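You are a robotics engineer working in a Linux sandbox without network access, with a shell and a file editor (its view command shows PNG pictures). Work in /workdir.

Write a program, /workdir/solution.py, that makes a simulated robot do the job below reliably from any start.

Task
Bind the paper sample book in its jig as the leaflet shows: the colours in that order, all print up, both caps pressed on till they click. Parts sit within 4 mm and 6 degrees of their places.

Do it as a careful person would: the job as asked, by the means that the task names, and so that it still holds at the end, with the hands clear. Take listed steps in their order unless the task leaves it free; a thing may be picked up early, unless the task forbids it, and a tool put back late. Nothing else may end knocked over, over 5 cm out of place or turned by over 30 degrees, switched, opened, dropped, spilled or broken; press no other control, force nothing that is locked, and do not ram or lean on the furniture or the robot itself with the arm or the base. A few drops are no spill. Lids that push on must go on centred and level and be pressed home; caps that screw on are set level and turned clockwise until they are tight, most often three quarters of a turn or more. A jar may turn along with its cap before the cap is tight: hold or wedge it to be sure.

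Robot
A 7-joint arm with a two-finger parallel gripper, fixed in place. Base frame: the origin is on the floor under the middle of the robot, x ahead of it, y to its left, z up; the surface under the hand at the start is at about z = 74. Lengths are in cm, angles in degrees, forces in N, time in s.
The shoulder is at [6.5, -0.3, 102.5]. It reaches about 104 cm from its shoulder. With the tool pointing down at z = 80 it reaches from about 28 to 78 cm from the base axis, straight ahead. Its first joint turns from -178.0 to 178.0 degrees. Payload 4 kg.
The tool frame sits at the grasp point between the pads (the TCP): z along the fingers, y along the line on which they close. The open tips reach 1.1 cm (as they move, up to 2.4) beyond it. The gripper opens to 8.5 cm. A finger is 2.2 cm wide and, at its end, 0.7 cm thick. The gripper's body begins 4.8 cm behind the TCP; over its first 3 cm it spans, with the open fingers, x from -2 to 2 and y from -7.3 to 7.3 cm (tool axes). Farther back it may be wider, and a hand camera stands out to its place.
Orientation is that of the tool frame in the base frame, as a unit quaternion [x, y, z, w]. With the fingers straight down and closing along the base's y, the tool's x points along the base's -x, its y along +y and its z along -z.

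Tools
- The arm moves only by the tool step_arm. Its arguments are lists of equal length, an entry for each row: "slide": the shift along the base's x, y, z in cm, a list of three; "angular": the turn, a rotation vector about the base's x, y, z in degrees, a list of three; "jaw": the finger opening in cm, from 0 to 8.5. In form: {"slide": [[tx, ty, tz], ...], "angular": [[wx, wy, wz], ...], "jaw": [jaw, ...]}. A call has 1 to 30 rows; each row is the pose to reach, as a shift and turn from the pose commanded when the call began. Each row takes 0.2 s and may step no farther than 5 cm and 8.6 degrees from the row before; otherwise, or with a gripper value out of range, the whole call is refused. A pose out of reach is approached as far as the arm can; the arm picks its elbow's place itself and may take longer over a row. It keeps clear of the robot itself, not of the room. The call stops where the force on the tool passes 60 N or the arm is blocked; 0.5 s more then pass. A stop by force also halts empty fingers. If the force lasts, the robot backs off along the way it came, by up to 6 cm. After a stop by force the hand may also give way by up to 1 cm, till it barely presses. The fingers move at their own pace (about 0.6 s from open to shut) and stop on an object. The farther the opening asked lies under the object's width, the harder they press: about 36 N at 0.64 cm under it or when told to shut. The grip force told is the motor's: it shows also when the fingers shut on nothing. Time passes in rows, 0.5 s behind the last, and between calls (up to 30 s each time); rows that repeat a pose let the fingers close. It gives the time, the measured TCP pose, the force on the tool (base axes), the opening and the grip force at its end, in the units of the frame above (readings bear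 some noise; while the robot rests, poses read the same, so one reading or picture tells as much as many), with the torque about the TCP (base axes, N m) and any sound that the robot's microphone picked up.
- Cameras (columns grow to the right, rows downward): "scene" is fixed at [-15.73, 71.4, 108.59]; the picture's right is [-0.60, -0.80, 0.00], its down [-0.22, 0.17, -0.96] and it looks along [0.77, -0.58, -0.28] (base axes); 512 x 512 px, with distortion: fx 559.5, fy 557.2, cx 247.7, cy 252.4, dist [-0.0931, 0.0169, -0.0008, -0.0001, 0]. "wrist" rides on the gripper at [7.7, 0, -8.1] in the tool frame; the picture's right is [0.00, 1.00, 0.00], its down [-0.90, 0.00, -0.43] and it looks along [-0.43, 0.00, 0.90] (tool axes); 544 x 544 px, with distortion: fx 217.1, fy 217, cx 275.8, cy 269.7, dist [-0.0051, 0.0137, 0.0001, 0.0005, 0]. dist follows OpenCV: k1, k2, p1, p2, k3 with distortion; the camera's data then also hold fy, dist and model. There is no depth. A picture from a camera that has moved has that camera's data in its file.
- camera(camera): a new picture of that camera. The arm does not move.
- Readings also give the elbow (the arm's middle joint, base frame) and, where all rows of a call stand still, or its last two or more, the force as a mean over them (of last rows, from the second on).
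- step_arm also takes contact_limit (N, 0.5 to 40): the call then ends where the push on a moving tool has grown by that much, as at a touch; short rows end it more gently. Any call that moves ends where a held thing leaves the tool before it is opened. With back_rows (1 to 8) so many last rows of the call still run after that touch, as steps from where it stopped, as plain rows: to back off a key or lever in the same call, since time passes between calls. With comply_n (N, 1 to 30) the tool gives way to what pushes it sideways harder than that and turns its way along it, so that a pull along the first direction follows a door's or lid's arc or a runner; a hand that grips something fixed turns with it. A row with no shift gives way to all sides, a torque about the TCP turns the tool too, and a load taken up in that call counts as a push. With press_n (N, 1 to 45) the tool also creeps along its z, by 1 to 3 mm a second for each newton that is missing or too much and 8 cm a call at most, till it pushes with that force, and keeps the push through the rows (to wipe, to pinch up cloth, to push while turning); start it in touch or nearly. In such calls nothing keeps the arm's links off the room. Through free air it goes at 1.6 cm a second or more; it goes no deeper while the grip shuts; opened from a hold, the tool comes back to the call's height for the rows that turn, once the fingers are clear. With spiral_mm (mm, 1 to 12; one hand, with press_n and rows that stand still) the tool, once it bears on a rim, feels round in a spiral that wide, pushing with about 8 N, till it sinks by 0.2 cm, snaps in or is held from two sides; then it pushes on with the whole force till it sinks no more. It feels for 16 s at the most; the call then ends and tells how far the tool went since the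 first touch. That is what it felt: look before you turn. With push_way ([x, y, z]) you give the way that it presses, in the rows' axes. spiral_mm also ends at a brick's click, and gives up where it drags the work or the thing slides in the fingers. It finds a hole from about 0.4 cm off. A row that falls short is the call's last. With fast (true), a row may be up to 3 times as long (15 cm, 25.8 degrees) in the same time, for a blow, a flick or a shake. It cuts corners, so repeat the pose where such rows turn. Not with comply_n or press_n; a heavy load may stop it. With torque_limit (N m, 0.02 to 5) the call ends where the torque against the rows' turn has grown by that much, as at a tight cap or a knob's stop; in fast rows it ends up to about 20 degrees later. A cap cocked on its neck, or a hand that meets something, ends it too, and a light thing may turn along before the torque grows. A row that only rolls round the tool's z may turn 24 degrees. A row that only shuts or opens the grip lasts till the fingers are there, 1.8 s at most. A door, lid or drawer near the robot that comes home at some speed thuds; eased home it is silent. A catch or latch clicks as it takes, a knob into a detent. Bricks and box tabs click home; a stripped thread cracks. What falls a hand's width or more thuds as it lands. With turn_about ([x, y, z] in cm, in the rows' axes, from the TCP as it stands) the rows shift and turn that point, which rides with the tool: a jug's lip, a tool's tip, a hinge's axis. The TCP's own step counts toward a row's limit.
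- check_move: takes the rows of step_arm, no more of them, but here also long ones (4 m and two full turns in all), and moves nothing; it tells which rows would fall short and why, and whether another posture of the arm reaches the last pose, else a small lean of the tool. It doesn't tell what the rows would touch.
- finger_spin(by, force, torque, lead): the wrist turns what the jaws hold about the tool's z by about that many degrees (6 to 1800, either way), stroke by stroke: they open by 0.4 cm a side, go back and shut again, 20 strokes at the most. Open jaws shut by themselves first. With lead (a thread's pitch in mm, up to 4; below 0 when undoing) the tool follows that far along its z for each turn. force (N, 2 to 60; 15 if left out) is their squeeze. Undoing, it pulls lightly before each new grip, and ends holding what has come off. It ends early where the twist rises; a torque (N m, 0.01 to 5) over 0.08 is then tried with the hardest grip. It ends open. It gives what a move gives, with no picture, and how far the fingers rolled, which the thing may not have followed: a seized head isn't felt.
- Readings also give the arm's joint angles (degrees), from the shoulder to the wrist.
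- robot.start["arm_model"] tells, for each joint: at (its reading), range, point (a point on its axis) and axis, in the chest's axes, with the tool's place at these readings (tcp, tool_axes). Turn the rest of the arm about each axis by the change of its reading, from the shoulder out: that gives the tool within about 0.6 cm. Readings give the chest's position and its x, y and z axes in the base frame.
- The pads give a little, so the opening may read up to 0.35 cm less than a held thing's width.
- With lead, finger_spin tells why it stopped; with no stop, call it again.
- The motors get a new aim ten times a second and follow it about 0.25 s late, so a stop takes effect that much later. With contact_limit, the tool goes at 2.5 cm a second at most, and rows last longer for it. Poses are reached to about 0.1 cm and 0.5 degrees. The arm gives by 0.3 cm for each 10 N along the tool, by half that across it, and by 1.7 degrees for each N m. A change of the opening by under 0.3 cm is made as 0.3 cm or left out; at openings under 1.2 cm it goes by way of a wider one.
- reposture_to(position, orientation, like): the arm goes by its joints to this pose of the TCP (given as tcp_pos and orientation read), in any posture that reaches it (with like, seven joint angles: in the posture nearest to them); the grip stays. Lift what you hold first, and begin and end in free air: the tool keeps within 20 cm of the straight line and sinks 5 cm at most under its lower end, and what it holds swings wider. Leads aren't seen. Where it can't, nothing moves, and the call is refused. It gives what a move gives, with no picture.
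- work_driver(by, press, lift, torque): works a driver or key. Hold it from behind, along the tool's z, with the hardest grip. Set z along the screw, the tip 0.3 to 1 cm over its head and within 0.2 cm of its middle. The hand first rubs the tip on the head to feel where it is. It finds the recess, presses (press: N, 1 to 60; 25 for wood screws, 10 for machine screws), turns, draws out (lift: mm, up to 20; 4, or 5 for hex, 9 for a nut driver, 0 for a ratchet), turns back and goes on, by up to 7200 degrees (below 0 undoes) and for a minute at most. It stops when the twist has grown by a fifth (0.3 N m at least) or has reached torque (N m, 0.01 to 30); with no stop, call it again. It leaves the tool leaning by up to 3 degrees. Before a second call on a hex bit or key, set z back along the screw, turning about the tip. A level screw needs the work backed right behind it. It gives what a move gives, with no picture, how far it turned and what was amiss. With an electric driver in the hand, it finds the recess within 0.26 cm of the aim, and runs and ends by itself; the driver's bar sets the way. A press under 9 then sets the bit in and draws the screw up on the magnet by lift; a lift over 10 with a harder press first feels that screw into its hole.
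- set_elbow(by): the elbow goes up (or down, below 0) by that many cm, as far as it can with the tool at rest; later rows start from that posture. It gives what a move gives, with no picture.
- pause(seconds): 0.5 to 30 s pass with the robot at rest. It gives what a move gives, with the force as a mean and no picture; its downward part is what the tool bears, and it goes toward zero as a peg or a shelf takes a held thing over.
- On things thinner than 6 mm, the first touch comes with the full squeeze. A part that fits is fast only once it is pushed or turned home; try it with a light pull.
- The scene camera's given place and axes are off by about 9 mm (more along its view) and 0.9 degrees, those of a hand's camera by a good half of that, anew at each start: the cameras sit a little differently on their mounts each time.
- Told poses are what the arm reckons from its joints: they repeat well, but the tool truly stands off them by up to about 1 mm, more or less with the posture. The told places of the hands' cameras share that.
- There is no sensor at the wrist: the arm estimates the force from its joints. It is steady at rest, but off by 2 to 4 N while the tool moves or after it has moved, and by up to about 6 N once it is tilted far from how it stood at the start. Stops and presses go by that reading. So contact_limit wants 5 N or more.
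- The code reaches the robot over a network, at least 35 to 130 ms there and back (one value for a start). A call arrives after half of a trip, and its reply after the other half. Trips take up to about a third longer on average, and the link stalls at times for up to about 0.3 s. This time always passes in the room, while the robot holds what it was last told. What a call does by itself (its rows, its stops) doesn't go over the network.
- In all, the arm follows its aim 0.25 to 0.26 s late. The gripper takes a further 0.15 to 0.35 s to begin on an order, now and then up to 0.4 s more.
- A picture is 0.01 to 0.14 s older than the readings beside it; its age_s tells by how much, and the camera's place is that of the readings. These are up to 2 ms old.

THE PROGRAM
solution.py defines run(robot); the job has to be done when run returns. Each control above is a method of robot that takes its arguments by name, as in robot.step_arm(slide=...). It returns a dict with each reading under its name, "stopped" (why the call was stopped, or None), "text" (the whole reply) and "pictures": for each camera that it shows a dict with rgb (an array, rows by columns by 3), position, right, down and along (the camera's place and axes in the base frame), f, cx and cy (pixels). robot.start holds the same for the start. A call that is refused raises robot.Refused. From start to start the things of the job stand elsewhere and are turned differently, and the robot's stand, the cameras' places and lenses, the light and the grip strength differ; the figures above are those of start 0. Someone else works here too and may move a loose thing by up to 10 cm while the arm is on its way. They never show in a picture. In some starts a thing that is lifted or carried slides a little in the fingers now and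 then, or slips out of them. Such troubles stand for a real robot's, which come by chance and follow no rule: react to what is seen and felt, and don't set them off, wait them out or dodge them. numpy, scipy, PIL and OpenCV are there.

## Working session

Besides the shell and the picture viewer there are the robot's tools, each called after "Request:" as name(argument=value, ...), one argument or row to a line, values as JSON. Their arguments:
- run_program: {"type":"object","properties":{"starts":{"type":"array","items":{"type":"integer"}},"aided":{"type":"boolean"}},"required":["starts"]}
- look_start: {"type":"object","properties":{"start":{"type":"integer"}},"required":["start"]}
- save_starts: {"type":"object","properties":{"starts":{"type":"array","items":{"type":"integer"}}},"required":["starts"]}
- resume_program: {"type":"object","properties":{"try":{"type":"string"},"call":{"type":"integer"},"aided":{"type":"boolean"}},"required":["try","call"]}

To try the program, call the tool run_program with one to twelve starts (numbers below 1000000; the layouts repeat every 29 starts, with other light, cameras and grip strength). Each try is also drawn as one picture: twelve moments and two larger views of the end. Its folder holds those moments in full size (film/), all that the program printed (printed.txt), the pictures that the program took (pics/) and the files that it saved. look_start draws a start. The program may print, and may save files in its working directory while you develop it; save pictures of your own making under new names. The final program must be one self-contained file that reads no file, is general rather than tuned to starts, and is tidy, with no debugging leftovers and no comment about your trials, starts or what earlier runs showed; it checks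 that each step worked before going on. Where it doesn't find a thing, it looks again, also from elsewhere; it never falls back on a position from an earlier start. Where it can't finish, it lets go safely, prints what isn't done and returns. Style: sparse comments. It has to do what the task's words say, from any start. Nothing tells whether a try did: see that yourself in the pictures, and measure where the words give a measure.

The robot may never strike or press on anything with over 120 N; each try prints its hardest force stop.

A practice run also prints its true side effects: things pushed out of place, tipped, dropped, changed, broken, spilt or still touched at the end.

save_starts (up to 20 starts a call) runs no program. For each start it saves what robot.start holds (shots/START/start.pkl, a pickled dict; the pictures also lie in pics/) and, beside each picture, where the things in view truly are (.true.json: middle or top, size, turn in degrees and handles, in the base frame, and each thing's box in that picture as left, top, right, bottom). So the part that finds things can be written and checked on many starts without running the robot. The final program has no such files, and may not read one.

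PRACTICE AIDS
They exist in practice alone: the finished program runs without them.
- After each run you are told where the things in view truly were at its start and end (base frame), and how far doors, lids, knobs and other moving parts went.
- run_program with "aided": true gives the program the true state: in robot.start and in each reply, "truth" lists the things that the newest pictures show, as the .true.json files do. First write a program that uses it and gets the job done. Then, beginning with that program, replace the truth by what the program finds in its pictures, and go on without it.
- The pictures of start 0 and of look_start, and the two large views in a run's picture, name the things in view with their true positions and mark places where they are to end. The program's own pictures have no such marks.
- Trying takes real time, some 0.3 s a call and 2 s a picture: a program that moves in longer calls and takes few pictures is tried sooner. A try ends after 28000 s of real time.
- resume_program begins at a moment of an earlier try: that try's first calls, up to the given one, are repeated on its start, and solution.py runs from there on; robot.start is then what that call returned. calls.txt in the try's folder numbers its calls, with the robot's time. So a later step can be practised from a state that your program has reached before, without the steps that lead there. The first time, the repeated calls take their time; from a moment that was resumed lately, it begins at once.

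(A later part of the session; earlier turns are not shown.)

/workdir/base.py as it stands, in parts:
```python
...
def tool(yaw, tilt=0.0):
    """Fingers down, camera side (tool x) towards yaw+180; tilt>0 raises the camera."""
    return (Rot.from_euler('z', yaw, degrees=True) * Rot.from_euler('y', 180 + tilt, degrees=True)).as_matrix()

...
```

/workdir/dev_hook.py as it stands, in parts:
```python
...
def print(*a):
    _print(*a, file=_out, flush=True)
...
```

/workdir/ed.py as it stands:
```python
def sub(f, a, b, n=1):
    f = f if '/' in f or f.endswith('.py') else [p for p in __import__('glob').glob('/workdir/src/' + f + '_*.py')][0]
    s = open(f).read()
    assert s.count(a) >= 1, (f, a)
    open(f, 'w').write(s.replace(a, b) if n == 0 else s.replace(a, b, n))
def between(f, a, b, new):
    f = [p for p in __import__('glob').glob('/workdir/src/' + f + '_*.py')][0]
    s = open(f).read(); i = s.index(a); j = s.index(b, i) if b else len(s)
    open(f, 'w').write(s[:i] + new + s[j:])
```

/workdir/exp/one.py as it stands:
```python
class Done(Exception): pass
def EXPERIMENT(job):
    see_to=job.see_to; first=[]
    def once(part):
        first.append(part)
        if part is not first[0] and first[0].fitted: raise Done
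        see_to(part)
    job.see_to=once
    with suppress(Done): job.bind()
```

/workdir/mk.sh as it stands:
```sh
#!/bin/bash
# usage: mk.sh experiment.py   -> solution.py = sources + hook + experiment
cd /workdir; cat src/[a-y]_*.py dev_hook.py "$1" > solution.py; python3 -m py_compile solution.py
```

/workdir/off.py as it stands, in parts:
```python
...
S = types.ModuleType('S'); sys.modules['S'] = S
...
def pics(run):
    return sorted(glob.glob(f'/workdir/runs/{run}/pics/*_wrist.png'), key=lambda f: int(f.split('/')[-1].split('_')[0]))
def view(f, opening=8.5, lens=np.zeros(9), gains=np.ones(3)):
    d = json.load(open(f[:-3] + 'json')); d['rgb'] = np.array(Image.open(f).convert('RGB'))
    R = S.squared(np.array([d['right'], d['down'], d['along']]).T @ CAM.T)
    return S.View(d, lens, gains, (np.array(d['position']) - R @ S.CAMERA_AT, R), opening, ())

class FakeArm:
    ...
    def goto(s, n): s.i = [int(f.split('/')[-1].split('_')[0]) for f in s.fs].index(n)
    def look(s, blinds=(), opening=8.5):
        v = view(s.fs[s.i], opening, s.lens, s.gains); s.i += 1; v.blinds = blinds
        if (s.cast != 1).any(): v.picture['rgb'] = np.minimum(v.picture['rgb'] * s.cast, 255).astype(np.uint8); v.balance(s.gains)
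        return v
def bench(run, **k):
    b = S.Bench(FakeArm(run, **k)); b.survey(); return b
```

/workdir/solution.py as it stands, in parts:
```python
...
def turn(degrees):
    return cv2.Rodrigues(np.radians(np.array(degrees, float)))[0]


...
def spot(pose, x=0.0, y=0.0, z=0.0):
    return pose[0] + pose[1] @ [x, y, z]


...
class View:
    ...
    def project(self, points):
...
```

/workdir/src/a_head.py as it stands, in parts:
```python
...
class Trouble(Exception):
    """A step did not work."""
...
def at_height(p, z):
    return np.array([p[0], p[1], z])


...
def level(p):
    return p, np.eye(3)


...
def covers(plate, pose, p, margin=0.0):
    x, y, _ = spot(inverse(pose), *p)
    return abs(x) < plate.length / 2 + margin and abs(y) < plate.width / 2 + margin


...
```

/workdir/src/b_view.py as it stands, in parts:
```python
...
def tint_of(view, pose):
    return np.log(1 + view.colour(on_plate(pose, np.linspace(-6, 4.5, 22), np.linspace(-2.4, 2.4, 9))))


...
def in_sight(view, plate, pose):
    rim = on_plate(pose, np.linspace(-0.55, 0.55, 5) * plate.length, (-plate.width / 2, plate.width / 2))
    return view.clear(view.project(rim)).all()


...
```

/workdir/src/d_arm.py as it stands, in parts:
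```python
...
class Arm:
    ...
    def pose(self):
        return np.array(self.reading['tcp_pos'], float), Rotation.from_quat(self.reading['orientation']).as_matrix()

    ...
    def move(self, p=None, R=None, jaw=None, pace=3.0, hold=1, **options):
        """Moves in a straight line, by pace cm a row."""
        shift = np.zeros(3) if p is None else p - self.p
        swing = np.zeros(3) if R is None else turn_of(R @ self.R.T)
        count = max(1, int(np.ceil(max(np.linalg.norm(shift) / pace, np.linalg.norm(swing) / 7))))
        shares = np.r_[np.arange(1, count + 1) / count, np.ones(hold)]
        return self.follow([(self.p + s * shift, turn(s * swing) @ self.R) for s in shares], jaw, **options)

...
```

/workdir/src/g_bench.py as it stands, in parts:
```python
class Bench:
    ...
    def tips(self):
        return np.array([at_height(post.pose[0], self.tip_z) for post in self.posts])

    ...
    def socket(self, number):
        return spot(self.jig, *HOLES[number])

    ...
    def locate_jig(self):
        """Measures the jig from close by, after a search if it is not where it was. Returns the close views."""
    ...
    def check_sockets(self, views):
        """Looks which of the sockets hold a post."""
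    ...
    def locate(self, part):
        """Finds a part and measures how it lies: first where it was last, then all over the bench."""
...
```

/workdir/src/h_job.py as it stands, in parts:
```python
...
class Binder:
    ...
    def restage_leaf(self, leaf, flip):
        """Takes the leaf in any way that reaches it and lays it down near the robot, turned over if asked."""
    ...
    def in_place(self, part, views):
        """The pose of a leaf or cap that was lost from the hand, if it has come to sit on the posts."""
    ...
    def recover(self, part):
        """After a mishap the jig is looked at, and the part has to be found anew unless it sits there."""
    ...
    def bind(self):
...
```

Request:
run_program(
  starts=[115,118,119,120,121,122,123,124,125,126,127,128],
)

```text
start 115: the program ran to its end; ended at 873 s after 619 calls; force stops 0; side effects: none; picture: runs/038_start115/film.png
truly, at the start (base frame, cm): binding jig middle [49.9, 10.3, 76.3], turned -50.0 degrees; grey punched board middle [34.0, 22.0, 76.0], turned -45.0 degrees; purple sample pad middle [78.2, -8.8, 76.2], turned -45.0 degrees; blue sample pad middle [36.1, 46.7, 76.2], turned -45.0 degrees; green sample pad middle [73.6, 9.3, 76.2], turned -45.0 degrees; yellow sample pad middle [22.7, 33.3, 76.2], turned -45.0 degrees; orange sample pad middle [66.9, 2.5, 76.2], turned -45.0 degrees; red sample pad middle [40.7, 28.7, 76.2], turned -45.0 degrees; pink sample pad middle [84.9, -2.1, 76.2], turned -45.0 degrees; white sample pad middle [29.4, 40.0, 76.2], turned -45.0 degrees; black title board middle [47.4, 35.4, 76.0], turned -45.0 degrees; brass binding post middle [58.8, -3.5, 79.0], turned -45.0 degrees; brass binding post middle [63.0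, -7.7, 79.0], turned -45.0 degrees; brass post cap middle [51.8, -5.9, 74.8], turned -43.0 degrees; brass post cap middle [84.9, 6.3, 75.8], turned 21.0 degrees; sample book board middle [53.8, 15.6, 74.9], turned -45.0 degrees
truly, at the end (base frame, cm): binding jig middle [49.9, 10.3, 76.3], turned -50.0 degrees; grey punched board middle [49.9, 10.3, 77.5], turned -50.0 degrees; purple sample pad middle [49.9, 10.4, 78.0], turned -50.0 degrees; blue sample pad middle [50.0, 10.3, 78.7], turned -50.0 degrees; green sample pad middle [49.9, 10.3, 79.4], turned -50.0 degrees; yellow sample pad middle [50.0, 10.3, 80.1], turned -50.0 degrees; orange sample pad middle [49.9, 10.3, 80.8], turned -50.0 degrees; red sample pad middle [50.0, 10.3, 81.5], turned -50.0 degrees; pink sample pad middle [50.0, 10.3, 82.2], turned -50.0 degrees; white sample pad middle [50.0, 10.4, 82.9], turned -50.0 degrees; black title board middle [50.0, 10.4, 83.4], turned -49.0 degrees; brass post cap middle [47.7, 15.6, 84.3], turned 32.0 degrees; brass post cap middle [45.1, 13.4, 84.3], turned 66.0 degrees; sample book board middle [53.8, 15.6, 74.9], turned -45.0 degrees
truly, parts that move: brown mailer right inner wall turns from 90 (shut) to 0 (open) degrees: -0 at the start, -0 to -0 on the way, -0 at the end
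The book is bound.

start 118: the program ran to its end; ended at 926 s after 630 calls; force stops 0; side effects: none; picture: runs/038_start118/film.png
truly, at the start (base frame, cm): binding jig middle [65.0, 32.2, 76.2], turned -134.0 degrees; grey punched board middle [41.1, 29.1, 76.0], turned -45.0 degrees; purple sample pad middle [85.3, -1.7, 76.2], turned -45.0 degrees; blue sample pad middle [43.2, 53.8, 76.2], turned -45.0 degrees; green sample pad middle [80.7, 16.3, 76.2], turned -45.0 degrees; yellow sample pad middle [29.8, 40.4, 76.2], turned -45.0 degrees; orange sample pad middle [74.0, 9.6, 76.2], turned -45.0 degrees; red sample pad middle [47.8, 35.8, 76.2], turned -45.0 degrees; pink sample pad middle [92.0, 5.0, 76.2], turned -45.0 degrees; white sample pad middle [36.5, 47.1, 76.2], turned -45.0 degrees; black title board middle [54.5, 42.5, 76.0], turned -45.0 degrees; brass binding post middle [65.8, 3.6, 79.0], turned -45.0 degrees; brass binding post middle [70.1, -0.6, 79.0], turned -45.0 degrees; brass post cap middle [80.8, -18.4, 74.6], turned -123.0 degrees; brass post cap middle [60.1, 1.4, 75.8], turned 48.0 degrees; sample book board middle [60.9, 22.7, 74.9], turned -45.0 degrees
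truly, at the end (base frame, cm): binding jig middle [65.0, 32.2, 76.2], turned -134.0 degrees; grey punched board middle [65.0, 32.2, 77.4], turned -134.0 degrees; purple sample pad middle [65.1, 32.2, 77.9], turned -134.0 degrees; blue sample pad middle [65.1, 32.3, 78.6], turned -134.0 degrees; green sample pad middle [65.1, 32.2, 79.3], turned -134.0 degrees; yellow sample pad middle [65.1, 32.3, 80.0], turned -134.0 degrees; orange sample pad middle [65.1, 32.2, 80.7], turned -134.0 degrees; red sample pad middle [65.1, 32.3, 81.4], turned -134.0 degrees; pink sample pad middle [65.0, 32.2, 82.1], turned -134.0 degrees; white sample pad middle [65.0, 32.2, 82.8], turned -134.0 degrees; black title board middle [65.0, 32.2, 83.3], turned -134.0 degrees; brass post cap middle [67.7, 37.4, 84.1], turned -46.0 degrees; brass post cap middle [70.2, 35.1, 84.1], turned 30.0 degrees; sample book board middle [60.9, 22.7, 74.9], turned -45.0 degrees; sample book leaflet middle [89.3, 47.3, 87.3], turned -46.0 degrees
truly, parts that move: brown mailer right inner wall turns from 90 (shut) to 0 (open) degrees: -0 at the start, -0 to -0 on the way, -0 at the end
The book is bound.

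start 119: the program ran to its end; ended at 878 s after 619 calls; force stops 0; side effects: none; picture: runs/038_start119/film.png
truly, at the start (base frame, cm): binding jig middle [58.2, 32.5, 76.3], turned 40.0 degrees; grey punched board middle [37.5, 32.6, 76.0], turned -45.0 degrees; purple sample pad middle [81.7, 1.8, 76.2], turned -45.0 degrees; blue sample pad middle [39.7, 57.3, 76.2], turned -45.0 degrees; green sample pad middle [77.1, 19.9, 76.2], turned -45.0 degrees; yellow sample pad middle [26.2, 43.9, 76.2], turned -45.0 degrees; orange sample pad middle [70.4, 13.2, 76.2], turned -45.0 degrees; red sample pad middle [44.3, 39.3, 76.2], turned -45.0 degrees; pink sample pad middle [88.5, 8.6, 76.2], turned -45.0 degrees; white sample pad middle [33.0, 50.6, 76.2], turned -45.0 degrees; black title board middle [51.0, 46.0, 76.0], turned -45.0 degrees; brass binding post middle [62.3, 7.1, 79.0], turned -45.0 degrees; brass binding post middle [66.5, 2.9, 79.0], turned -45.0 degrees; brass post cap middle [74.7, 29.8, 75.8], turned 155.0 degrees; brass post cap middle [54.1, 14.8, 75.8], turned -93.0 degrees; sample book board middle [57.3, 26.2, 74.9], turned -45.0 degrees
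truly, at the end (base frame, cm): binding jig middle [58.2, 32.5, 76.3], turned 40.0 degrees; grey punched board middle [58.2, 32.4, 77.5], turned 40.0 degrees; purple sample pad middle [58.2, 32.6, 78.0], turned 41.0 degrees; blue sample pad middle [58.2, 32.5, 78.7], turned 41.0 degrees; green sample pad middle [58.2, 32.5, 79.4], turned 41.0 degrees; yellow sample pad middle [58.2, 32.5, 80.1], turned 41.0 degrees; orange sample pad middle [58.2, 32.5, 80.8], turned 41.0 degrees; red sample pad middle [58.2, 32.5, 81.5], turned 40.0 degrees; pink sample pad middle [58.2, 32.6, 82.2], turned 41.0 degrees; white sample pad middle [58.2, 32.6, 82.9], turned 41.0 degrees; black title board middle [58.2, 32.6, 83.4], turned 41.0 degrees; brass post cap middle [55.1, 27.6, 84.3], turned 158.0 degrees; brass post cap middle [52.9, 30.2, 84.3], turned -123.0 degrees; sample book board middle [57.3, 26.2, 74.9], turned -45.0 degrees
first post: it slipped out of the fingers
pink: it slipped out of the fingers
The book is bound.

start 120: the program ran to its end; ended at 879 s after 578 calls; force stops 0; side effects: none; picture: runs/038_start120/film.png
truly, at the start (base frame, cm): binding jig middle [63.1, 31.2, 76.3], turned 90.0 degrees; grey punched board middle [37.5, 32.6, 76.0], turned -45.0 degrees; purple sample pad middle [81.7, 1.8, 76.2], turned -45.0 degrees; blue sample pad middle [39.7, 57.3, 76.2], turned -45.0 degrees; green sample pad middle [77.1, 19.9, 76.2], turned -45.0 degrees; yellow sample pad middle [26.2, 43.9, 76.2], turned -45.0 degrees; orange sample pad middle [70.4, 13.2, 76.2], turned -45.0 degrees; red sample pad middle [44.3, 39.3, 76.2], turned -45.0 degrees; pink sample pad middle [88.5, 8.6, 76.2], turned -45.0 degrees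; white sample pad middle [33.0, 50.6, 76.2], turned -45.0 degrees; black title board middle [51.0, 46.0, 76.0], turned -45.0 degrees; brass binding post middle [62.3, 7.1, 79.0], turned -45.0 degrees; brass binding post middle [66.5, 2.9, 79.0], turned -45.0 degrees; brass post cap middle [52.8, 15.6, 75.8], turned 170.0 degrees; brass post cap middle [63.6, -2.3, 75.8], turned 81.0 degrees
truly, at the end (base frame, cm): binding jig middle [63.1, 31.2, 76.3], turned 90.0 degrees; grey punched board middle [63.1, 31.3, 77.5], turned 91.0 degrees; purple sample pad middle [63.1, 31.2, 78.0], turned 90.0 degrees; blue sample pad middle [63.2, 31.2, 78.7], turned 90.0 degrees; green sample pad middle [63.1, 31.2, 79.4], turned 91.0 degrees; yellow sample pad middle [63.2, 31.2, 80.1], turned 90.0 degrees; orange sample pad middle [63.2, 31.3, 80.8], turned 90.0 degrees; red sample pad middle [63.1, 31.2, 81.5], turned 91.0 degrees; pink sample pad middle [63.2, 31.2, 82.2], turned 90.0 degrees; white sample pad middle [63.2, 31.3, 82.9], turned 90.0 degrees; black title board middle [63.1, 31.3, 83.4], turned 91.0 degrees; brass post cap middle [61.5, 25.6, 84.3], turned 176.0 degrees; brass post cap middle [64.9, 25.7, 84.3], turned 106.0 degrees; sample book board middle [57.3, 26.2, 74.9], turned -45.0 degrees; sample book leaflet middle [71.3, 58.9, 87.3], turned -41.0 degrees
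The book is bound.

start 121: the program ran to its end; ended at 2202 s after 1315 calls; force stops 0; side effects: none; picture: runs/038_start121/film.png
truly, at the start (base frame, cm): binding jig middle [57.9, 38.7, 76.3], turned -151.0 degrees; grey punched board middle [30.5, 39.7, 76.0], turned -45.0 degrees; purple sample pad middle [74.7, 8.9, 76.2], turned -45.0 degrees; blue sample pad middle [32.6, 64.4, 76.2], turned -45.0 degrees; green sample pad middle [70.1, 26.9, 76.2], turned -45.0 degrees; yellow sample pad middle [19.2, 51.0, 76.2], turned -45.0 degrees; orange sample pad middle [63.4, 20.2, 76.2], turned -45.0 degrees; red sample pad middle [37.2, 46.4, 76.2], turned -45.0 degrees; pink sample pad middle [81.4, 15.6, 76.2], turned -45.0 degrees; white sample pad middle [25.9, 57.7, 76.2], turned -45.0 degrees; black title board middle [43.9, 53.1, 76.0], turned -45.0 degrees; brass binding post middle [55.2, 14.2, 79.0], turned -45.0 degrees; brass binding post middle [59.5, 10.0, 79.0], turned -45.0 degrees; brass post cap middle [61.5, -2.7, 74.8], turned 121.0 degrees; brass post cap middle [34.3, 23.8, 74.6], turned -106.0 degrees; sample book board middle [50.3, 33.3, 74.9], turned -45.0 degrees
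truly, at the end (base frame, cm): binding jig middle [57.9, 38.7, 76.3], turned -151.0 degrees; grey punched board middle [57.9, 39.0, 81.2], turned -151.0 degrees; purple sample pad middle [74.7, 8.9, 76.2], turned -45.0 degrees; blue sample pad middle [32.6, 64.4, 76.2], turned -45.0 degrees; green sample pad middle [70.1, 26.9, 76.2], turned -45.0 degrees; yellow sample pad middle [19.2, 51.0, 76.2], turned -45.0 degrees; orange sample pad middle [63.4, 20.2, 76.2], turned -45.0 degrees; red sample pad middle [37.2, 46.4, 76.2], turned -45.0 degrees; pink sample pad middle [81.4, 15.6, 76.2], turned -45.0 degrees; white sample pad middle [25.9, 57.7, 76.2], turned -45.0 degrees; black title board middle [43.9, 53.1, 76.0], turned -45.0 degrees; brass binding post middle [63.6, 40.0, 80.6], turned 4.0 degrees; brass binding post middle [61.9, 42.9, 80.6], turned -18.0 degrees; brass post cap middle [61.5, -2.7, 74.8], turned 121.0 degrees; brass post cap middle [34.3, 23.8, 74.6], turned -106.0 degrees; sample book leaflet middle [71.9, 61.6, 87.3], turned -45.0 degrees
grey: it slipped out of the fingers
first post: it is not to be found
first post: it is not to be found
first post: it is not to be found
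first post: it is not to be found
first post: it is not to be found
first post: it is not to be found
first post: it is not to be found
first post: it is not to be found
first post: it is not to be found
first post: it is not to be found
Gave up: it is not to be found. Not done: first post, grey, purple, blue, green, yellow, orange, red, pink, white, black, first cap, second cap.

start 122: the program ran to its end; ended at 1091 s after 745 calls; force stops 0; side effects: none; picture: runs/038_start122/film.png
truly, at the start (base frame, cm): binding jig middle [59.8, 30.1, 76.3], turned 11.0 degrees; grey punched board middle [41.1, 36.1, 76.0], turned -45.0 degrees; purple sample pad middle [85.3, 5.4, 76.2], turned -45.0 degrees; blue sample pad middle [43.2, 60.9, 76.2], turned -45.0 degrees; green sample pad middle [80.7, 23.4, 76.2], turned -45.0 degrees; yellow sample pad middle [29.8, 47.4, 76.2], turned -45.0 degrees; orange sample pad middle [74.0, 16.7, 76.2], turned -45.0 degrees; red sample pad middle [47.8, 42.9, 76.2], turned -45.0 degrees; pink sample pad middle [92.0, 12.1, 76.2], turned -45.0 degrees; white sample pad middle [36.5, 54.2, 76.2], turned -45.0 degrees; black title board middle [54.5, 49.6, 76.0], turned -45.0 degrees; brass binding post middle [65.8, 10.7, 79.0], turned -45.0 degrees; brass binding post middle [70.1, 6.4, 79.0], turned -45.0 degrees; brass post cap middle [84.7, -11.0, 74.8], turned 43.0 degrees; brass post cap middle [74.7, -9.9, 74.6], turned -45.0 degrees; sample book board middle [60.9, 29.8, 74.9], turned -45.0 degrees
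truly, at the end (base frame, cm): binding jig middle [59.8, 30.1, 76.3], turned 11.0 degrees; grey punched board middle [59.8, 30.0, 77.5], turned 11.0 degrees; purple sample pad middle [59.8, 30.1, 78.0], turned 11.0 degrees; blue sample pad middle [59.9, 30.1, 78.7], turned 11.0 degrees; green sample pad middle [59.8, 30.1, 79.4], turned 12.0 degrees; yellow sample pad middle [59.8, 30.1, 80.1], turned 11.0 degrees; orange sample pad middle [59.9, 30.1, 80.8], turned 11.0 degrees; red sample pad middle [59.9, 30.1, 81.5], turned 11.0 degrees; pink sample pad middle [59.9, 30.1, 82.2], turned 11.0 degrees; white sample pad middle [59.9, 30.1, 82.9], turned 10.0 degrees; black title board middle [59.8, 29.9, 83.4], turned 9.0 degrees; brass post cap middle [54.0, 30.7, 84.3], turned 18.0 degrees; brass post cap middle [54.7, 27.3, 84.3], turned 172.0 degrees; sample book board middle [60.9, 29.8, 74.9], turned -45.0 degrees; sample book leaflet middle [80.2, 54.2, 87.3], turned -41.0 degrees
truly, parts that move: brown mailer right inner wall turns from 90 (shut) to 0 (open) degrees: -0 at the start, -0 to -0 on the way, -0 at the end
second cap: it slipped out of the fingers
The book is bound.

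start 123: the program ran to its end; ended at 907 s after 631 calls; force stops 0; side effects: none; picture: runs/038_start123/film.png
truly, at the start (base frame, cm): binding jig middle [60.4, 24.3, 76.3], turned -167.0 degrees; grey punched board middle [41.1, 29.1, 76.0], turned -45.0 degrees; purple sample pad middle [85.3, -1.7, 76.2], turned -45.0 degrees; blue sample pad middle [43.2, 53.8, 76.2], turned -45.0 degrees; green sample pad middle [80.7, 16.3, 76.2], turned -45.0 degrees; yellow sample pad middle [29.8, 40.4, 76.2], turned -45.0 degrees; orange sample pad middle [74.0, 9.6, 76.2], turned -45.0 degrees; red sample pad middle [47.8, 35.8, 76.2], turned -45.0 degrees; pink sample pad middle [92.0, 5.0, 76.2], turned -45.0 degrees; white sample pad middle [36.5, 47.1, 76.2], turned -45.0 degrees; black title board middle [54.5, 42.5, 76.0], turned -45.0 degrees; brass binding post middle [65.8, 3.6, 79.0], turned -45.0 degrees; brass binding post middle [70.1, -0.6, 79.0], turned -45.0 degrees; brass post cap middle [76.7, -0.3, 75.8], turned 0.0 degrees; brass post cap middle [62.0, 8.8, 75.8], turned 62.0 degrees
truly, at the end (base frame, cm): binding jig middle [60.4, 24.3, 76.3], turned -167.0 degrees; grey punched board middle [60.5, 24.4, 77.5], turned -167.0 degrees; purple sample pad middle [60.5, 24.3, 78.0], turned -167.0 degrees; blue sample pad middle [60.4, 24.4, 78.7], turned -167.0 degrees; green sample pad middle [60.5, 24.2, 79.4], turned -166.0 degrees; yellow sample pad middle [60.5, 24.2, 80.1], turned -165.0 degrees; orange sample pad middle [60.5, 24.2, 80.8], turned -165.0 degrees; red sample pad middle [60.5, 24.2, 81.5], turned -165.0 degrees; pink sample pad middle [60.5, 24.3, 82.2], turned -166.0 degrees; white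 sample pad middle [60.6, 24.3, 82.9], turned -166.0 degrees; black title board middle [60.6, 24.2, 83.4], turned -166.0 degrees; brass post cap middle [65.5, 27.3, 84.3], turned 25.0 degrees; brass post cap middle [66.3, 23.9, 84.3], turned 120.0 degrees; sample book board middle [60.9, 22.7, 74.9], turned -45.0 degrees
green: it slipped out of the fingers
red: it slipped out of the fingers
The book is bound.

start 124: the program ran to its end; ended at 931 s after 643 calls; force stops 0; side effects: none; picture: runs/038_start124/film.png
truly, at the start (base frame, cm): binding jig middle [47.7, 23.3, 76.3], turned -133.0 degrees; grey punched board middle [30.5, 39.7, 76.0], turned -45.0 degrees; purple sample pad middle [74.7, 8.9, 76.2], turned -45.0 degrees; blue sample pad middle [32.6, 64.4, 76.2], turned -45.0 degrees; green sample pad middle [70.1, 26.9, 76.2], turned -45.0 degrees; yellow sample pad middle [19.2, 51.0, 76.2], turned -45.0 degrees; orange sample pad middle [63.4, 20.2, 76.2], turned -45.0 degrees; red sample pad middle [37.2, 46.4, 76.2], turned -45.0 degrees; pink sample pad middle [81.4, 15.6, 76.2], turned -45.0 degrees; white sample pad middle [25.9, 57.7, 76.2], turned -45.0 degrees; black title board middle [43.9, 53.1, 76.0], turned -45.0 degrees; brass binding post middle [55.2, 14.2, 79.0], turned -45.0 degrees; brass binding post middle [59.5, 10.0, 79.0], turned -45.0 degrees; brass post cap middle [79.0, 29.4, 74.8], turned -51.0 degrees; brass post cap middle [57.0, 4.1, 75.8], turned -54.0 degrees; sample book board middle [50.3, 33.3, 74.9], turned -45.0 degrees
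truly, at the end (base frame, cm): binding jig middle [47.7, 23.3, 76.3], turned -133.0 degrees; grey punched board middle [47.7, 23.4, 77.5], turned -134.0 degrees; purple sample pad middle [47.7, 23.4, 78.0], turned -134.0 degrees; blue sample pad middle [47.7, 23.4, 78.7], turned -133.0 degrees; green sample pad middle [47.7, 23.4, 79.4], turned -134.0 degrees; yellow sample pad middle [47.7, 23.4, 80.1], turned -134.0 degrees; orange sample pad middle [47.7, 23.4, 80.8], turned -134.0 degrees; red sample pad middle [47.7, 23.5, 81.5], turned -134.0 degrees; pink sample pad middle [47.7, 23.4, 82.2], turned -134.0 degrees; white sample pad middle [47.8, 23.4, 82.9], turned -134.0 degrees; black title board middle [47.7, 23.5, 83.4], turned -134.0 degrees; brass post cap middle [50.3, 28.6, 84.3], turned -88.0 degrees; brass post cap middle [52.8, 26.3, 84.3], turned -76.0 degrees; sample book board middle [50.3, 33.3, 74.9], turned -45.0 degrees
The book is bound.

start 125: the program ran to its end; ended at 855 s after 589 calls; force stops 0; side effects: none; picture: runs/038_start125/film.png
truly, at the start (base frame, cm): binding jig middle [68.5, 29.1, 76.2], turned -136.0 degrees; grey punched board middle [37.5, 32.6, 76.0], turned -45.0 degrees; purple sample pad middle [81.7, 1.8, 76.2], turned -45.0 degrees; blue sample pad middle [39.7, 57.3, 76.2], turned -45.0 degrees; green sample pad middle [77.1, 19.9, 76.2], turned -45.0 degrees; yellow sample pad middle [26.2, 43.9, 76.2], turned -45.0 degrees; orange sample pad middle [70.4, 13.2, 76.2], turned -45.0 degrees; red sample pad middle [44.3, 39.3, 76.2], turned -45.0 degrees; pink sample pad middle [88.5, 8.6, 76.2], turned -45.0 degrees; white sample pad middle [33.0, 50.6, 76.2], turned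 -45.0 degrees; black title board middle [51.0, 46.0, 76.0], turned -45.0 degrees; brass binding post middle [62.3, 7.1, 79.0], turned -45.0 degrees; brass binding post middle [66.5, 2.9, 79.0], turned -45.0 degrees; brass post cap middle [48.5, 15.3, 75.8], turned 10.0 degrees; brass post cap middle [52.8, 18.0, 75.8], turned 138.0 degrees
truly, at the end (base frame, cm): binding jig middle [68.5, 29.1, 76.2], turned -135.0 degrees; grey punched board middle [68.5, 29.2, 77.4], turned -136.0 degrees; purple sample pad middle [68.6, 29.2, 77.9], turned -136.0 degrees; blue sample pad middle [68.6, 29.2, 78.6], turned -136.0 degrees; green sample pad middle [68.6, 29.2, 79.3], turned -136.0 degrees; yellow sample pad middle [68.6, 29.2, 80.0], turned -136.0 degrees; orange sample pad middle [68.6, 29.1, 80.7], turned -136.0 degrees; red sample pad middle [68.6, 29.2, 81.4], turned -136.0 degrees; pink sample pad middle [68.6, 29.2, 82.1], turned -136.0 degrees; white sample pad middle [68.6, 29.2, 82.8], turned -136.0 degrees; black title board middle [68.6, 29.2, 83.3], turned -136.0 degrees; brass post cap middle [73.8, 31.9, 84.1], turned -15.0 degrees; brass post cap middle [71.4, 34.3, 84.1], turned 145.0 degrees; sample book board middle [57.3, 26.2, 74.9], turned -45.0 degrees; sample book leaflet middle [83.0, 53.3, 87.3], turned -29.0 degrees
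The book is bound.

start 126: the program ran to its end; ended at 795 s after 582 calls; force stops 0; side effects: none; picture: runs/038_start126/film.png
truly, at the start (base frame, cm): binding jig middle [46.1, 27.2, 76.3], turned 8.0 degrees; grey punched board middle [30.5, 39.7, 76.0], turned -45.0 degrees; purple sample pad middle [74.7, 8.9, 76.2], turned -45.0 degrees; blue sample pad middle [32.6, 64.4, 76.2], turned -45.0 degrees; green sample pad middle [70.1, 26.9, 76.2], turned -45.0 degrees; yellow sample pad middle [19.2, 51.0, 76.2], turned -45.0 degrees; orange sample pad middle [63.4, 20.2, 76.2], turned -45.0 degrees; red sample pad middle [37.2, 46.4, 76.2], turned -45.0 degrees; pink sample pad middle [81.4, 15.6, 76.2], turned -45.0 degrees; white sample pad middle [25.9, 57.7, 76.2], turned -45.0 degrees; black title board middle [43.9, 53.1, 76.0], turned -45.0 degrees; brass binding post middle [55.2, 14.2, 79.0], turned -45.0 degrees; brass binding post middle [59.5, 10.0, 79.0], turned -45.0 degrees; brass post cap middle [50.7, 11.4, 75.8], turned -139.0 degrees; brass post cap middle [68.4, -4.8, 75.8], turned -41.0 degrees
truly, at the end (base frame, cm): binding jig middle [46.1, 27.2, 76.3], turned 8.0 degrees; grey punched board middle [46.2, 27.2, 77.5], turned 8.0 degrees; purple sample pad middle [46.2, 27.1, 78.0], turned 8.0 degrees; blue sample pad middle [46.2, 27.2, 78.7], turned 8.0 degrees; green sample pad middle [46.2, 27.3, 79.4], turned 8.0 degrees; yellow sample pad middle [46.2, 27.2, 80.1], turned 8.0 degrees; orange sample pad middle [46.2, 27.2, 80.8], turned 8.0 degrees; red sample pad middle [46.2, 27.2, 81.5], turned 8.0 degrees; pink sample pad middle [46.2, 27.2, 82.2], turned 7.0 degrees; white sample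 pad middle [46.2, 27.2, 82.9], turned 8.0 degrees; black title board middle [46.2, 27.2, 83.4], turned 8.0 degrees; brass post cap middle [40.5, 28.1, 84.3], turned -131.0 degrees; brass post cap middle [40.9, 24.7, 84.3], turned -16.0 degrees; sample book board middle [50.3, 33.3, 74.9], turned -45.0 degrees
second cap: it is not where it was
The book is bound.

start 127: the program ran to its end; ended at 820 s after 594 calls; force stops 0; side effects: none; picture: runs/038_start127/film.png
truly, at the start (base frame, cm): binding jig middle [40.2, 23.3, 76.3], turned -90.0 degrees; grey punched board middle [26.9, 36.1, 76.0], turned -45.0 degrees; purple sample pad middle [71.1, 5.4, 76.2], turned -45.0 degrees; blue sample pad middle [29.1, 60.9, 76.2], turned -45.0 degrees; green sample pad middle [66.5, 23.4, 76.2], turned -45.0 degrees; yellow sample pad middle [15.6, 47.4, 76.2], turned -45.0 degrees; orange sample pad middle [59.8, 16.7, 76.2], turned -45.0 degrees; red sample pad middle [33.7, 42.9, 76.2], turned -45.0 degrees; pink sample pad middle [77.9, 12.1, 76.2], turned -45.0 degrees; white sample pad middle [22.3, 54.2, 76.2], turned -45.0 degrees; black title board middle [40.4, 49.6, 76.0], turned -45.0 degrees; brass binding post middle [51.7, 10.7, 79.0], turned -45.0 degrees; brass binding post middle [55.9, 6.4, 79.0], turned -45.0 degrees; brass post cap middle [64.9, -8.1, 75.8], turned -14.0 degrees; brass post cap middle [74.8, -6.7, 74.8], turned -122.0 degrees
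truly, at the end (base frame, cm): binding jig middle [40.2, 23.3, 76.3], turned -90.0 degrees; grey punched board middle [40.1, 23.4, 77.5], turned -91.0 degrees; purple sample pad middle [40.1, 23.4, 78.0], turned -91.0 degrees; blue sample pad middle [40.2, 23.4, 78.7], turned -91.0 degrees; green sample pad middle [40.2, 23.4, 79.4], turned -91.0 degrees; yellow sample pad middle [40.2, 23.4, 80.1], turned -91.0 degrees; orange sample pad middle [40.1, 23.4, 80.8], turned -91.0 degrees; red sample pad middle [40.2, 23.4, 81.5], turned -91.0 degrees; pink sample pad middle [40.2, 23.4, 82.2], turned -91.0 degrees; white sample pad middle [40.2, 23.4, 82.9], turned -91.0 degrees; black title board middle [40.2, 23.4, 83.4], turned -91.0 degrees; brass post cap middle [42.0, 28.9, 84.3], turned 30.0 degrees; brass post cap middle [38.6, 29.0, 84.3], turned -32.0 degrees; sample book board middle [46.7, 29.8, 74.9], turned -45.0 degrees
The book is bound.

start 128: the program ran to its end; ended at 1595 s after 1105 calls; force stops 0; side effects: none; picture: runs/038_start128/film.png
truly, at the start (base frame, cm): binding jig middle [67.8, 32.7, 76.2], turned -123.0 degrees; grey punched board middle [37.5, 32.6, 76.0], turned -45.0 degrees; purple sample pad middle [81.7, 1.8, 76.2], turned -45.0 degrees; blue sample pad middle [39.7, 57.3, 76.2], turned -45.0 degrees; green sample pad middle [77.1, 19.9, 76.2], turned -45.0 degrees; yellow sample pad middle [26.2, 43.9, 76.2], turned -45.0 degrees; orange sample pad middle [70.4, 13.2, 76.2], turned -45.0 degrees; red sample pad middle [44.3, 39.3, 76.2], turned -45.0 degrees; pink sample pad middle [88.5, 8.6, 76.2], turned -45.0 degrees; white sample pad middle [33.0, 50.6, 76.2], turned -45.0 degrees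; black title board middle [51.0, 46.0, 76.0], turned -45.0 degrees; brass binding post middle [62.3, 7.1, 79.0], turned -45.0 degrees; brass binding post middle [66.5, 2.9, 79.0], turned -45.0 degrees; brass post cap middle [63.5, 19.7, 75.8], turned -54.0 degrees; brass post cap middle [62.5, -1.4, 75.8], turned 67.0 degrees
truly, at the end (base frame, cm): binding jig middle [67.8, 32.7, 76.2], turned -123.0 degrees; grey punched board middle [67.9, 32.7, 77.4], turned -123.0 degrees; purple sample pad middle [67.9, 32.8, 77.9], turned -123.0 degrees; blue sample pad middle [67.8, 32.8, 78.6], turned -123.0 degrees; green sample pad middle [67.8, 32.8, 79.3], turned -124.0 degrees; yellow sample pad middle [67.9, 32.8, 80.0], turned -123.0 degrees; orange sample pad middle [67.9, 32.8, 80.7], turned -123.0 degrees; red sample pad middle [67.8, 32.8, 81.4], turned -123.0 degrees; pink sample pad middle [67.8, 32.8, 82.1], turned -124.0 degrees; white sample pad middle [67.8, 32.8, 82.8], turned -124.0 degrees; black title board middle [67.8, 32.8, 83.3], turned -124.0 degrees; brass post cap middle [72.4, 36.5, 84.0], turned -29.0 degrees; brass post cap middle [69.5, 38.4, 84.1], turned 115.0 degrees; sample book board middle [57.3, 26.2, 74.9], turned -45.0 degrees; sample book leaflet middle [82.7, 54.4, 87.3], turned -58.0 degrees
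first post: it slipped out of the fingers
first post: there is no way to grip it
first post: there is no way to grip it
first post: there is no way to grip it
first post: something is in the way of the fingers
first post: there is no way to grip it
blue: it slipped out of the fingers
orange: it slipped out of the fingers
The book is bound.
```

```bash
cd /workdir && cmp solution.py final_v2.py; python3 - <<'EOF'
from off import *
import cv2
fs=pics('038_start121')
jig=(np.array([57.9,38.7,77.4]), S.turn([0,0,29]))
tiles=[]
for f in fs[38:75]:
    v=view(f)
    uv=v.project(S.spot(jig,3,0,3))
    if np.linalg.norm(v.p-jig[0])<36 and (uv>40).all() and (uv<500).all():
        t=cv2.getRectSubPix(cv2.imread(f),(240,240),(float(uv[0]),float(uv[1])))
        t=cv2.resize(t,(200,200),interpolation=cv2.INTER_AREA); cv2.putText(t,f.split('/')[-1][:3],(2,14),0,0.5,(0,0,255)); tiles.append(t)
print(len(tiles))
tiles=tiles[:14]; tiles+= [tiles[0]*0]*(-len(tiles)%7)
cv2.imwrite('/tmp/w.png',np.vstack([np.hstack(tiles[i:i+7]) for i in range(0,len(tiles),7)]))
EOF
```

```text
18
```

View /tmp/w.png

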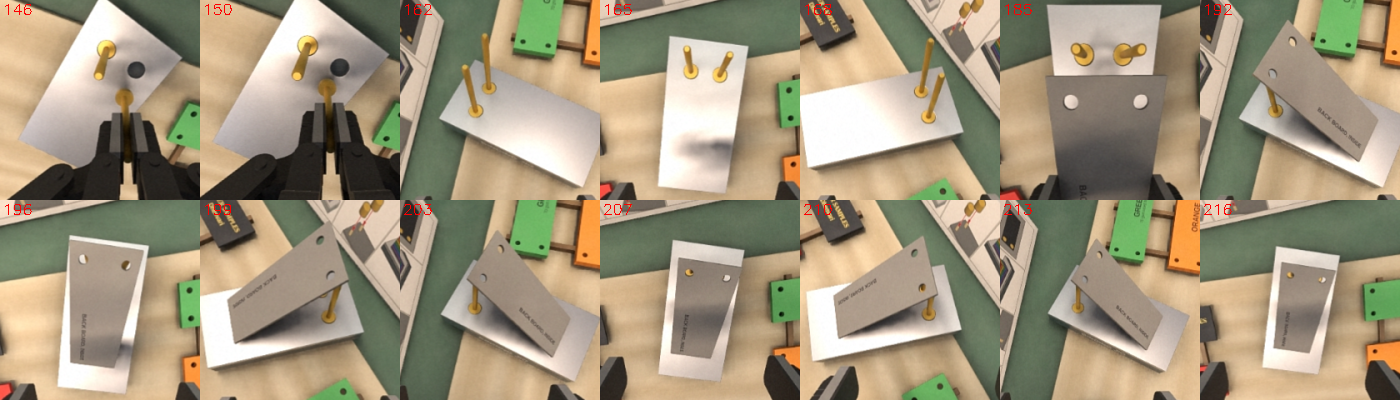

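```bash
cd /workdir && python3 - <<'EOF'
import sys; sys.path.insert(0, '/workdir')
from ed import sub, between
between('h', "        views = bench.locate_jig()\n        if not bench.leaves[0].fitted:", "    def bind(self)", """        views = bench.locate_jig()
        if isinstance(part, Post):
            return bench.check_sockets(views)
        part.pose = self.in_place(part, views)
        part.sure = part.pose is not None
        if part is bench.leaves[0] and not part.sure:
            # Until the first board is on, a post can be knocked out, and the fallen board may hide that.
            bench.locate(part)
            if covers(part.plate, part.pose, bench.tips.mean(0), 5):
                self.restage_leaf(part, flip=False)
                views = bench.locate_jig()
            bench.check_sockets(views)

""")
EOF
cat rs.py; sed -n '140,160p' runs/038_start121/calls.txt | tr '\n' ';'; python3 - <<'EOF'
from off import *
import cv2
fs=pics('038_start128')
tiles=[]
for f in fs[23:110]:
    t=cv2.resize(cv2.imread(f)[:400],(177,130),interpolation=cv2.INTER_AREA); cv2.putText(t,f.split('/')[-1][:3],(2,14),0,0.5,(0,0,255)); tiles.append(t)
tiles=tiles[:24]; tiles+= [tiles[0]*0]*(-len(tiles)%8)
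cv2.imwrite('/tmp/w.png',np.vstack([np.hstack(tiles[i:i+8]) for i in range(0,len(tiles),8)]))
EOF
```

```text
# rs.py run 'part name' [experiment.py]: builds solution.py that resumes there
import sys,pickle,subprocess
S=pickle.load(open(f'runs/{sys.argv[1]}/state.pkl','rb'))
call,state=S['states'][int(sys.argv[2]) if sys.argv[2].isdigit() else sys.argv[2]]
ins=f'RESUME = {pickle.dumps(state)!r}\n'+(open(sys.argv[3]).read() if len(sys.argv)>3 else '')
open('exp/_r.py','w').write(open('exp/full.py').read().replace('#INSERT',ins))
subprocess.run(['./mk.sh','exp/_r.py']); print('resume at call',call)
140 233.3 s camera;141 236.3 s step_arm;142 237.3 s step_arm;143 237.4 s camera;144 238.5 s step_arm;145 241.9 s step_arm;146 243.1 s step_arm;147 243.2 s camera;148 244.4 s step_arm;149 244.5 s camera;150 245.6 s step_arm;151 247.6 s step_arm;152 249.8 s step_arm;153 251.2 s step_arm;154 251.3 s camera;155 253.0 s step_arm;156 257.0 s step_arm;157 258.0 s step_arm;158 258.1 s camera;159 260.4 s step_arm;160 261.6 s step_arm;
```

View /tmp/w.png

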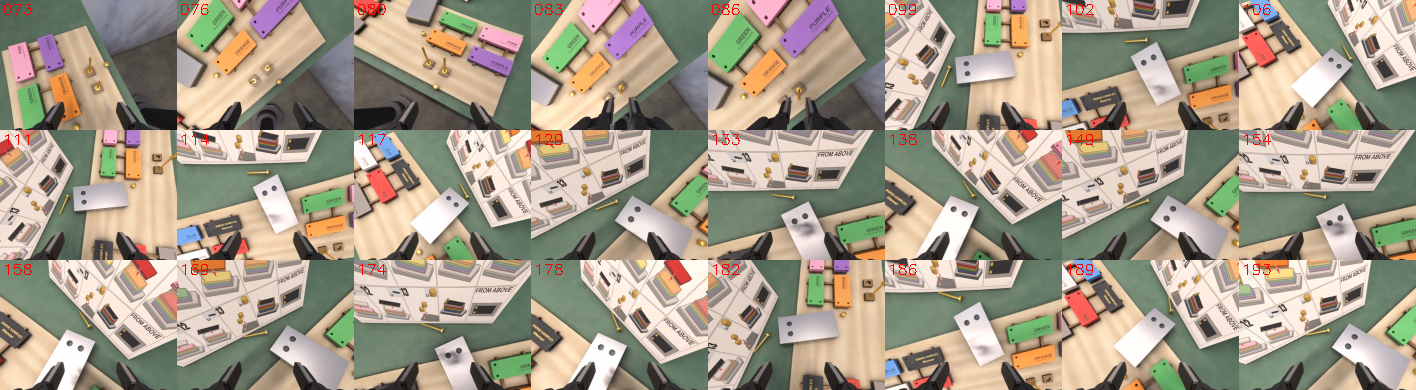

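```bash
cd /workdir && cat > mkres.py <<'EOF'
"""mkres.py run pic 'part name' [exp]: dev solution that resumes an unaided try at the camera call of that picture, in recover(part)."""
import sys, pickle, subprocess, io, contextlib
from off import *
run, pic, name = sys.argv[1], int(sys.argv[2]), sys.argv[3]
with contextlib.redirect_stdout(io.StringIO()):
    b = bench(run); b.locate_jig()
b.arm.goto(pic)
call = [int(l.split()[0]) for l in open(f'runs/{run}/calls.txt') if 'camera' in l][b.arm.i]
vs = [view(f, 8.5, b.arm.lens, b.arm.gains) for f in b.arm.fs[:19]]
for l in b.leaves:
    v = min((v for v in vs if S.in_sight(v, l.plate, l.pose)), key=lambda v: np.linalg.norm(v.p - l.pose[0]))
    l.tint, l.contrast = S.tint_of(v, l.pose), 0.5 if l.name == 'black' else 0.12 if l.name == 'grey' else 0.2
for p in b.parts:
    if p.name == name: p.pose = S.level(b.jig[0]); break
    p.fitted = p.sure = True
    if isinstance(p, S.Post): p.pose = S.level(b.socket(b.posts.index(p)) - 0.6 * S.UP)
    elif isinstance(p, S.Leaf): p.pose = (S.at_height(b.jig[0], b.book_z), b.jig[1])
v = b.arm.look()
state = dict(gains=b.arm.gains, lens=b.arm.lens, floor=b.floor, tray=b.tray, jig=b.jig, slots=b.slots, holders=b.holders,
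             parts=[(p.pose, p.sure, p.fitted) for p in b.parts], tints=[l.tint for l in b.leaves], contrasts=[l.contrast for l in b.leaves],
             last=name, hints=[None] * 14, p=v.tool[0], R=v.tool[1], jaw=8.5)
ins = f'RESUME = {pickle.dumps(state)!r}\n' + f'''
class Done(Exception): pass
def EXPERIMENT(job):
    job.arm.move(hold=1); job.arm.p, job.arm.R = job.arm.pose
    see_to, first = job.see_to, []
    def once(part):
        first.append(part)
        if len(first) == 1: raise Trouble('resumed')
        if first[0].fitted and job.bench.parts.index(part) > job.bench.parts.index(first[0]): raise Done
        see_to(part)
    job.see_to = once
    with suppress(Done): job.bind()
''' + (open(sys.argv[4]).read() if len(sys.argv) > 4 else '')
open('exp/_r.py', 'w').write(open('exp/full.py').read().replace('#INSERT', ins))
subprocess.run(['./mk.sh', 'exp/_r.py']); print('resume at call', call - 1)
EOF
python3 mkres.py 038_start121 192 grey
```

```text
resume at call 164
```

Request:
resume_program(
  try="038_start121",
  call=164,
  aided=true,
)

```text
start 121: the program ran to its end; ended at 660 s after 160 calls; force stops 0; side effects: none; picture: runs/039_start121/film.png
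truly, at the start (base frame, cm): binding jig middle [57.9, 38.7, 76.3], turned -151.0 degrees; grey punched board middle [30.5, 39.7, 76.0], turned -45.0 degrees; purple sample pad middle [74.7, 8.9, 76.2], turned -45.0 degrees; blue sample pad middle [32.6, 64.4, 76.2], turned -45.0 degrees; green sample pad middle [70.1, 26.9, 76.2], turned -45.0 degrees; yellow sample pad middle [19.2, 51.0, 76.2], turned -45.0 degrees; orange sample pad middle [63.4, 20.2, 76.2], turned -45.0 degrees; red sample pad middle [37.2, 46.4, 76.2], turned -45.0 degrees; pink sample pad middle [81.4, 15.6, 76.2], turned -45.0 degrees; white sample pad middle [25.9, 57.7, 76.2], turned -45.0 degrees; black title board middle [43.9, 53.1, 76.0], turned -45.0 degrees; brass binding post middle [55.2, 14.2, 79.0], turned -45.0 degrees; brass binding post middle [59.5, 10.0, 79.0], turned -45.0 degrees; brass post cap middle [61.5, -2.7, 74.8], turned 121.0 degrees; brass post cap middle [34.3, 23.8, 74.6], turned -106.0 degrees; sample book board middle [50.3, 33.3, 74.9], turned -45.0 degrees
truly, at the end (base frame, cm): binding jig middle [57.9, 38.7, 76.3], turned -151.0 degrees; grey punched board middle [57.8, 38.7, 77.5], turned -150.0 degrees; purple sample pad middle [74.7, 8.9, 76.2], turned -45.0 degrees; blue sample pad middle [32.6, 64.4, 76.2], turned -45.0 degrees; green sample pad middle [70.1, 26.9, 76.2], turned -45.0 degrees; yellow sample pad middle [19.2, 51.0, 76.2], turned -45.0 degrees; orange sample pad middle [63.4, 20.2, 76.2], turned -45.0 degrees; red sample pad middle [37.2, 46.4, 76.2], turned -45.0 degrees; pink sample pad middle [81.4, 15.6, 76.2], turned -45.0 degrees; white sample pad middle [25.9, 57.7, 76.2], turned -45.0 degrees; black title board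 middle [43.9, 53.1, 76.0], turned -45.0 degrees; brass binding post middle [63.5, 39.9, 80.6], turned 4.0 degrees; brass binding post middle [61.9, 42.9, 80.6], turned -18.0 degrees; brass post cap middle [61.5, -2.7, 74.8], turned 121.0 degrees; brass post cap middle [34.3, 23.8, 74.6], turned -106.0 degrees; sample book board middle [50.3, 33.3, 74.9], turned -45.0 degrees
grey: resumed
grey: it is not to be found
finished
```

```bash
cd /workdir && ls && cat final.py && wc -l src/*.py && grep -n "ATTEMPTS" src/*.py
```

```text
__pycache__
ba.py
base.py
cam.py
capv.py
cast.py
cast2.py
col.py
dev_hook.py
ed.py
exp
final.py
final_v1.py
final_v2.py
jb.py
kin.py
lf.sh
lg.sh
m.png
mi.sh
mk.sh
mkres.py
mock.py
mont.py
off.py
ov.py
pics
rs.py
runs
shots
sm.py
sn.py
solution.py
src
src_v1
src_v2
src_v3
src_v4
src_v5
src_v6
start0
stats_.py
su.sh
sv.py
t1.py
t10.py
t11.py
t12.py
t13.py
t14.py
t15.py
t16.py
t17.py
t18.py
t19.py
t2.py
t20.py
t21.py
t22.py
t23.py
t24.py
t25.py
t26.py
t27.py
t28.py
t29.py
t3.py
t30.py
t31.py
t32.py
t4.py
t40.py
t41.py
t42.py
t43.py
t44.py
t45.py
t46.py
t5.py
t6.py
t7.py
t8.py
t9.py
tab.py
tr.py
v
ver.py
"""Builds solution.py from src without the debug prints, and lints it a little."""
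import ast, glob, re, collections
src = ''.join(open(f).read() for f in sorted(glob.glob('/workdir/src/[a-z]_*.py')))
lines = src.split('\n')
drop = set()
for node in ast.walk(ast.parse(src)):
    if isinstance(node, ast.Expr) and isinstance(node.value, ast.Call) and getattr(node.value.func, 'id', '') == 'print':
        drop |= set(range(node.lineno - 1, node.end_lineno))
out = '\n'.join(l for i, l in enumerate(lines) if i not in drop)
out = re.sub(r'\bsay\(', 'print(', out)
tree = ast.parse(out)
open('/workdir/solution.py', 'w').write(out)
for i, l in enumerate(out.split('\n')):
    if len(l) > 120: print('long', i + 1)
for fn in ast.walk(tree):
    if isinstance(fn, ast.FunctionDef):
        st = {n.id for n in ast.walk(fn) if isinstance(n, ast.Name) and isinstance(n.ctx, ast.Store)} | {a.arg for a in fn.args.args}
        ld = {n.id for n in ast.walk(fn) if isinstance(n, ast.Name) and isinstance(n.ctx, ast.Load)}
        un = st - ld - {'_', 'self'}
        if un: print('unused in', fn.name, un)
words = collections.Counter(re.findall(r'\w+', out))
for n in ast.walk(tree):
    if isinstance(n, (ast.FunctionDef, ast.ClassDef)) and words[n.name] < 2: print('never used', n.name)
    if isinstance(n, ast.Name) and n.id.isupper() and words[n.id] < 2: print('never used', n.id)
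import builtins, symtable
top = symtable.symtable(out, 'solution.py', 'exec')
known = {s.get_name() for s in top.get_symbols() if s.is_assigned() or s.is_imported() or s.is_namespace()} | set(dir(builtins))
def walk(t):
    for s in t.get_symbols():
        if s.is_global() and s.is_referenced() and s.get_name() not in known: print('undefined', t.get_name(), s.get_name())
    for c in t.get_children(): walk(c)
walk(top)
print(len(out.split('\n')), 'lines')
   152 src/a_head.py
   342 src/b_view.py
   164 src/c_brass.py
   207 src/d_arm.py
    64 src/e_calib.py
   187 src/f_parts.py
   366 src/g_bench.py
   656 src/h_job.py
    13 src/z_run.py
  2151 total
src/a_head.py:30:ATTEMPTS = 10
src/h_job.py:653:                if failures[part] == ATTEMPTS:
```

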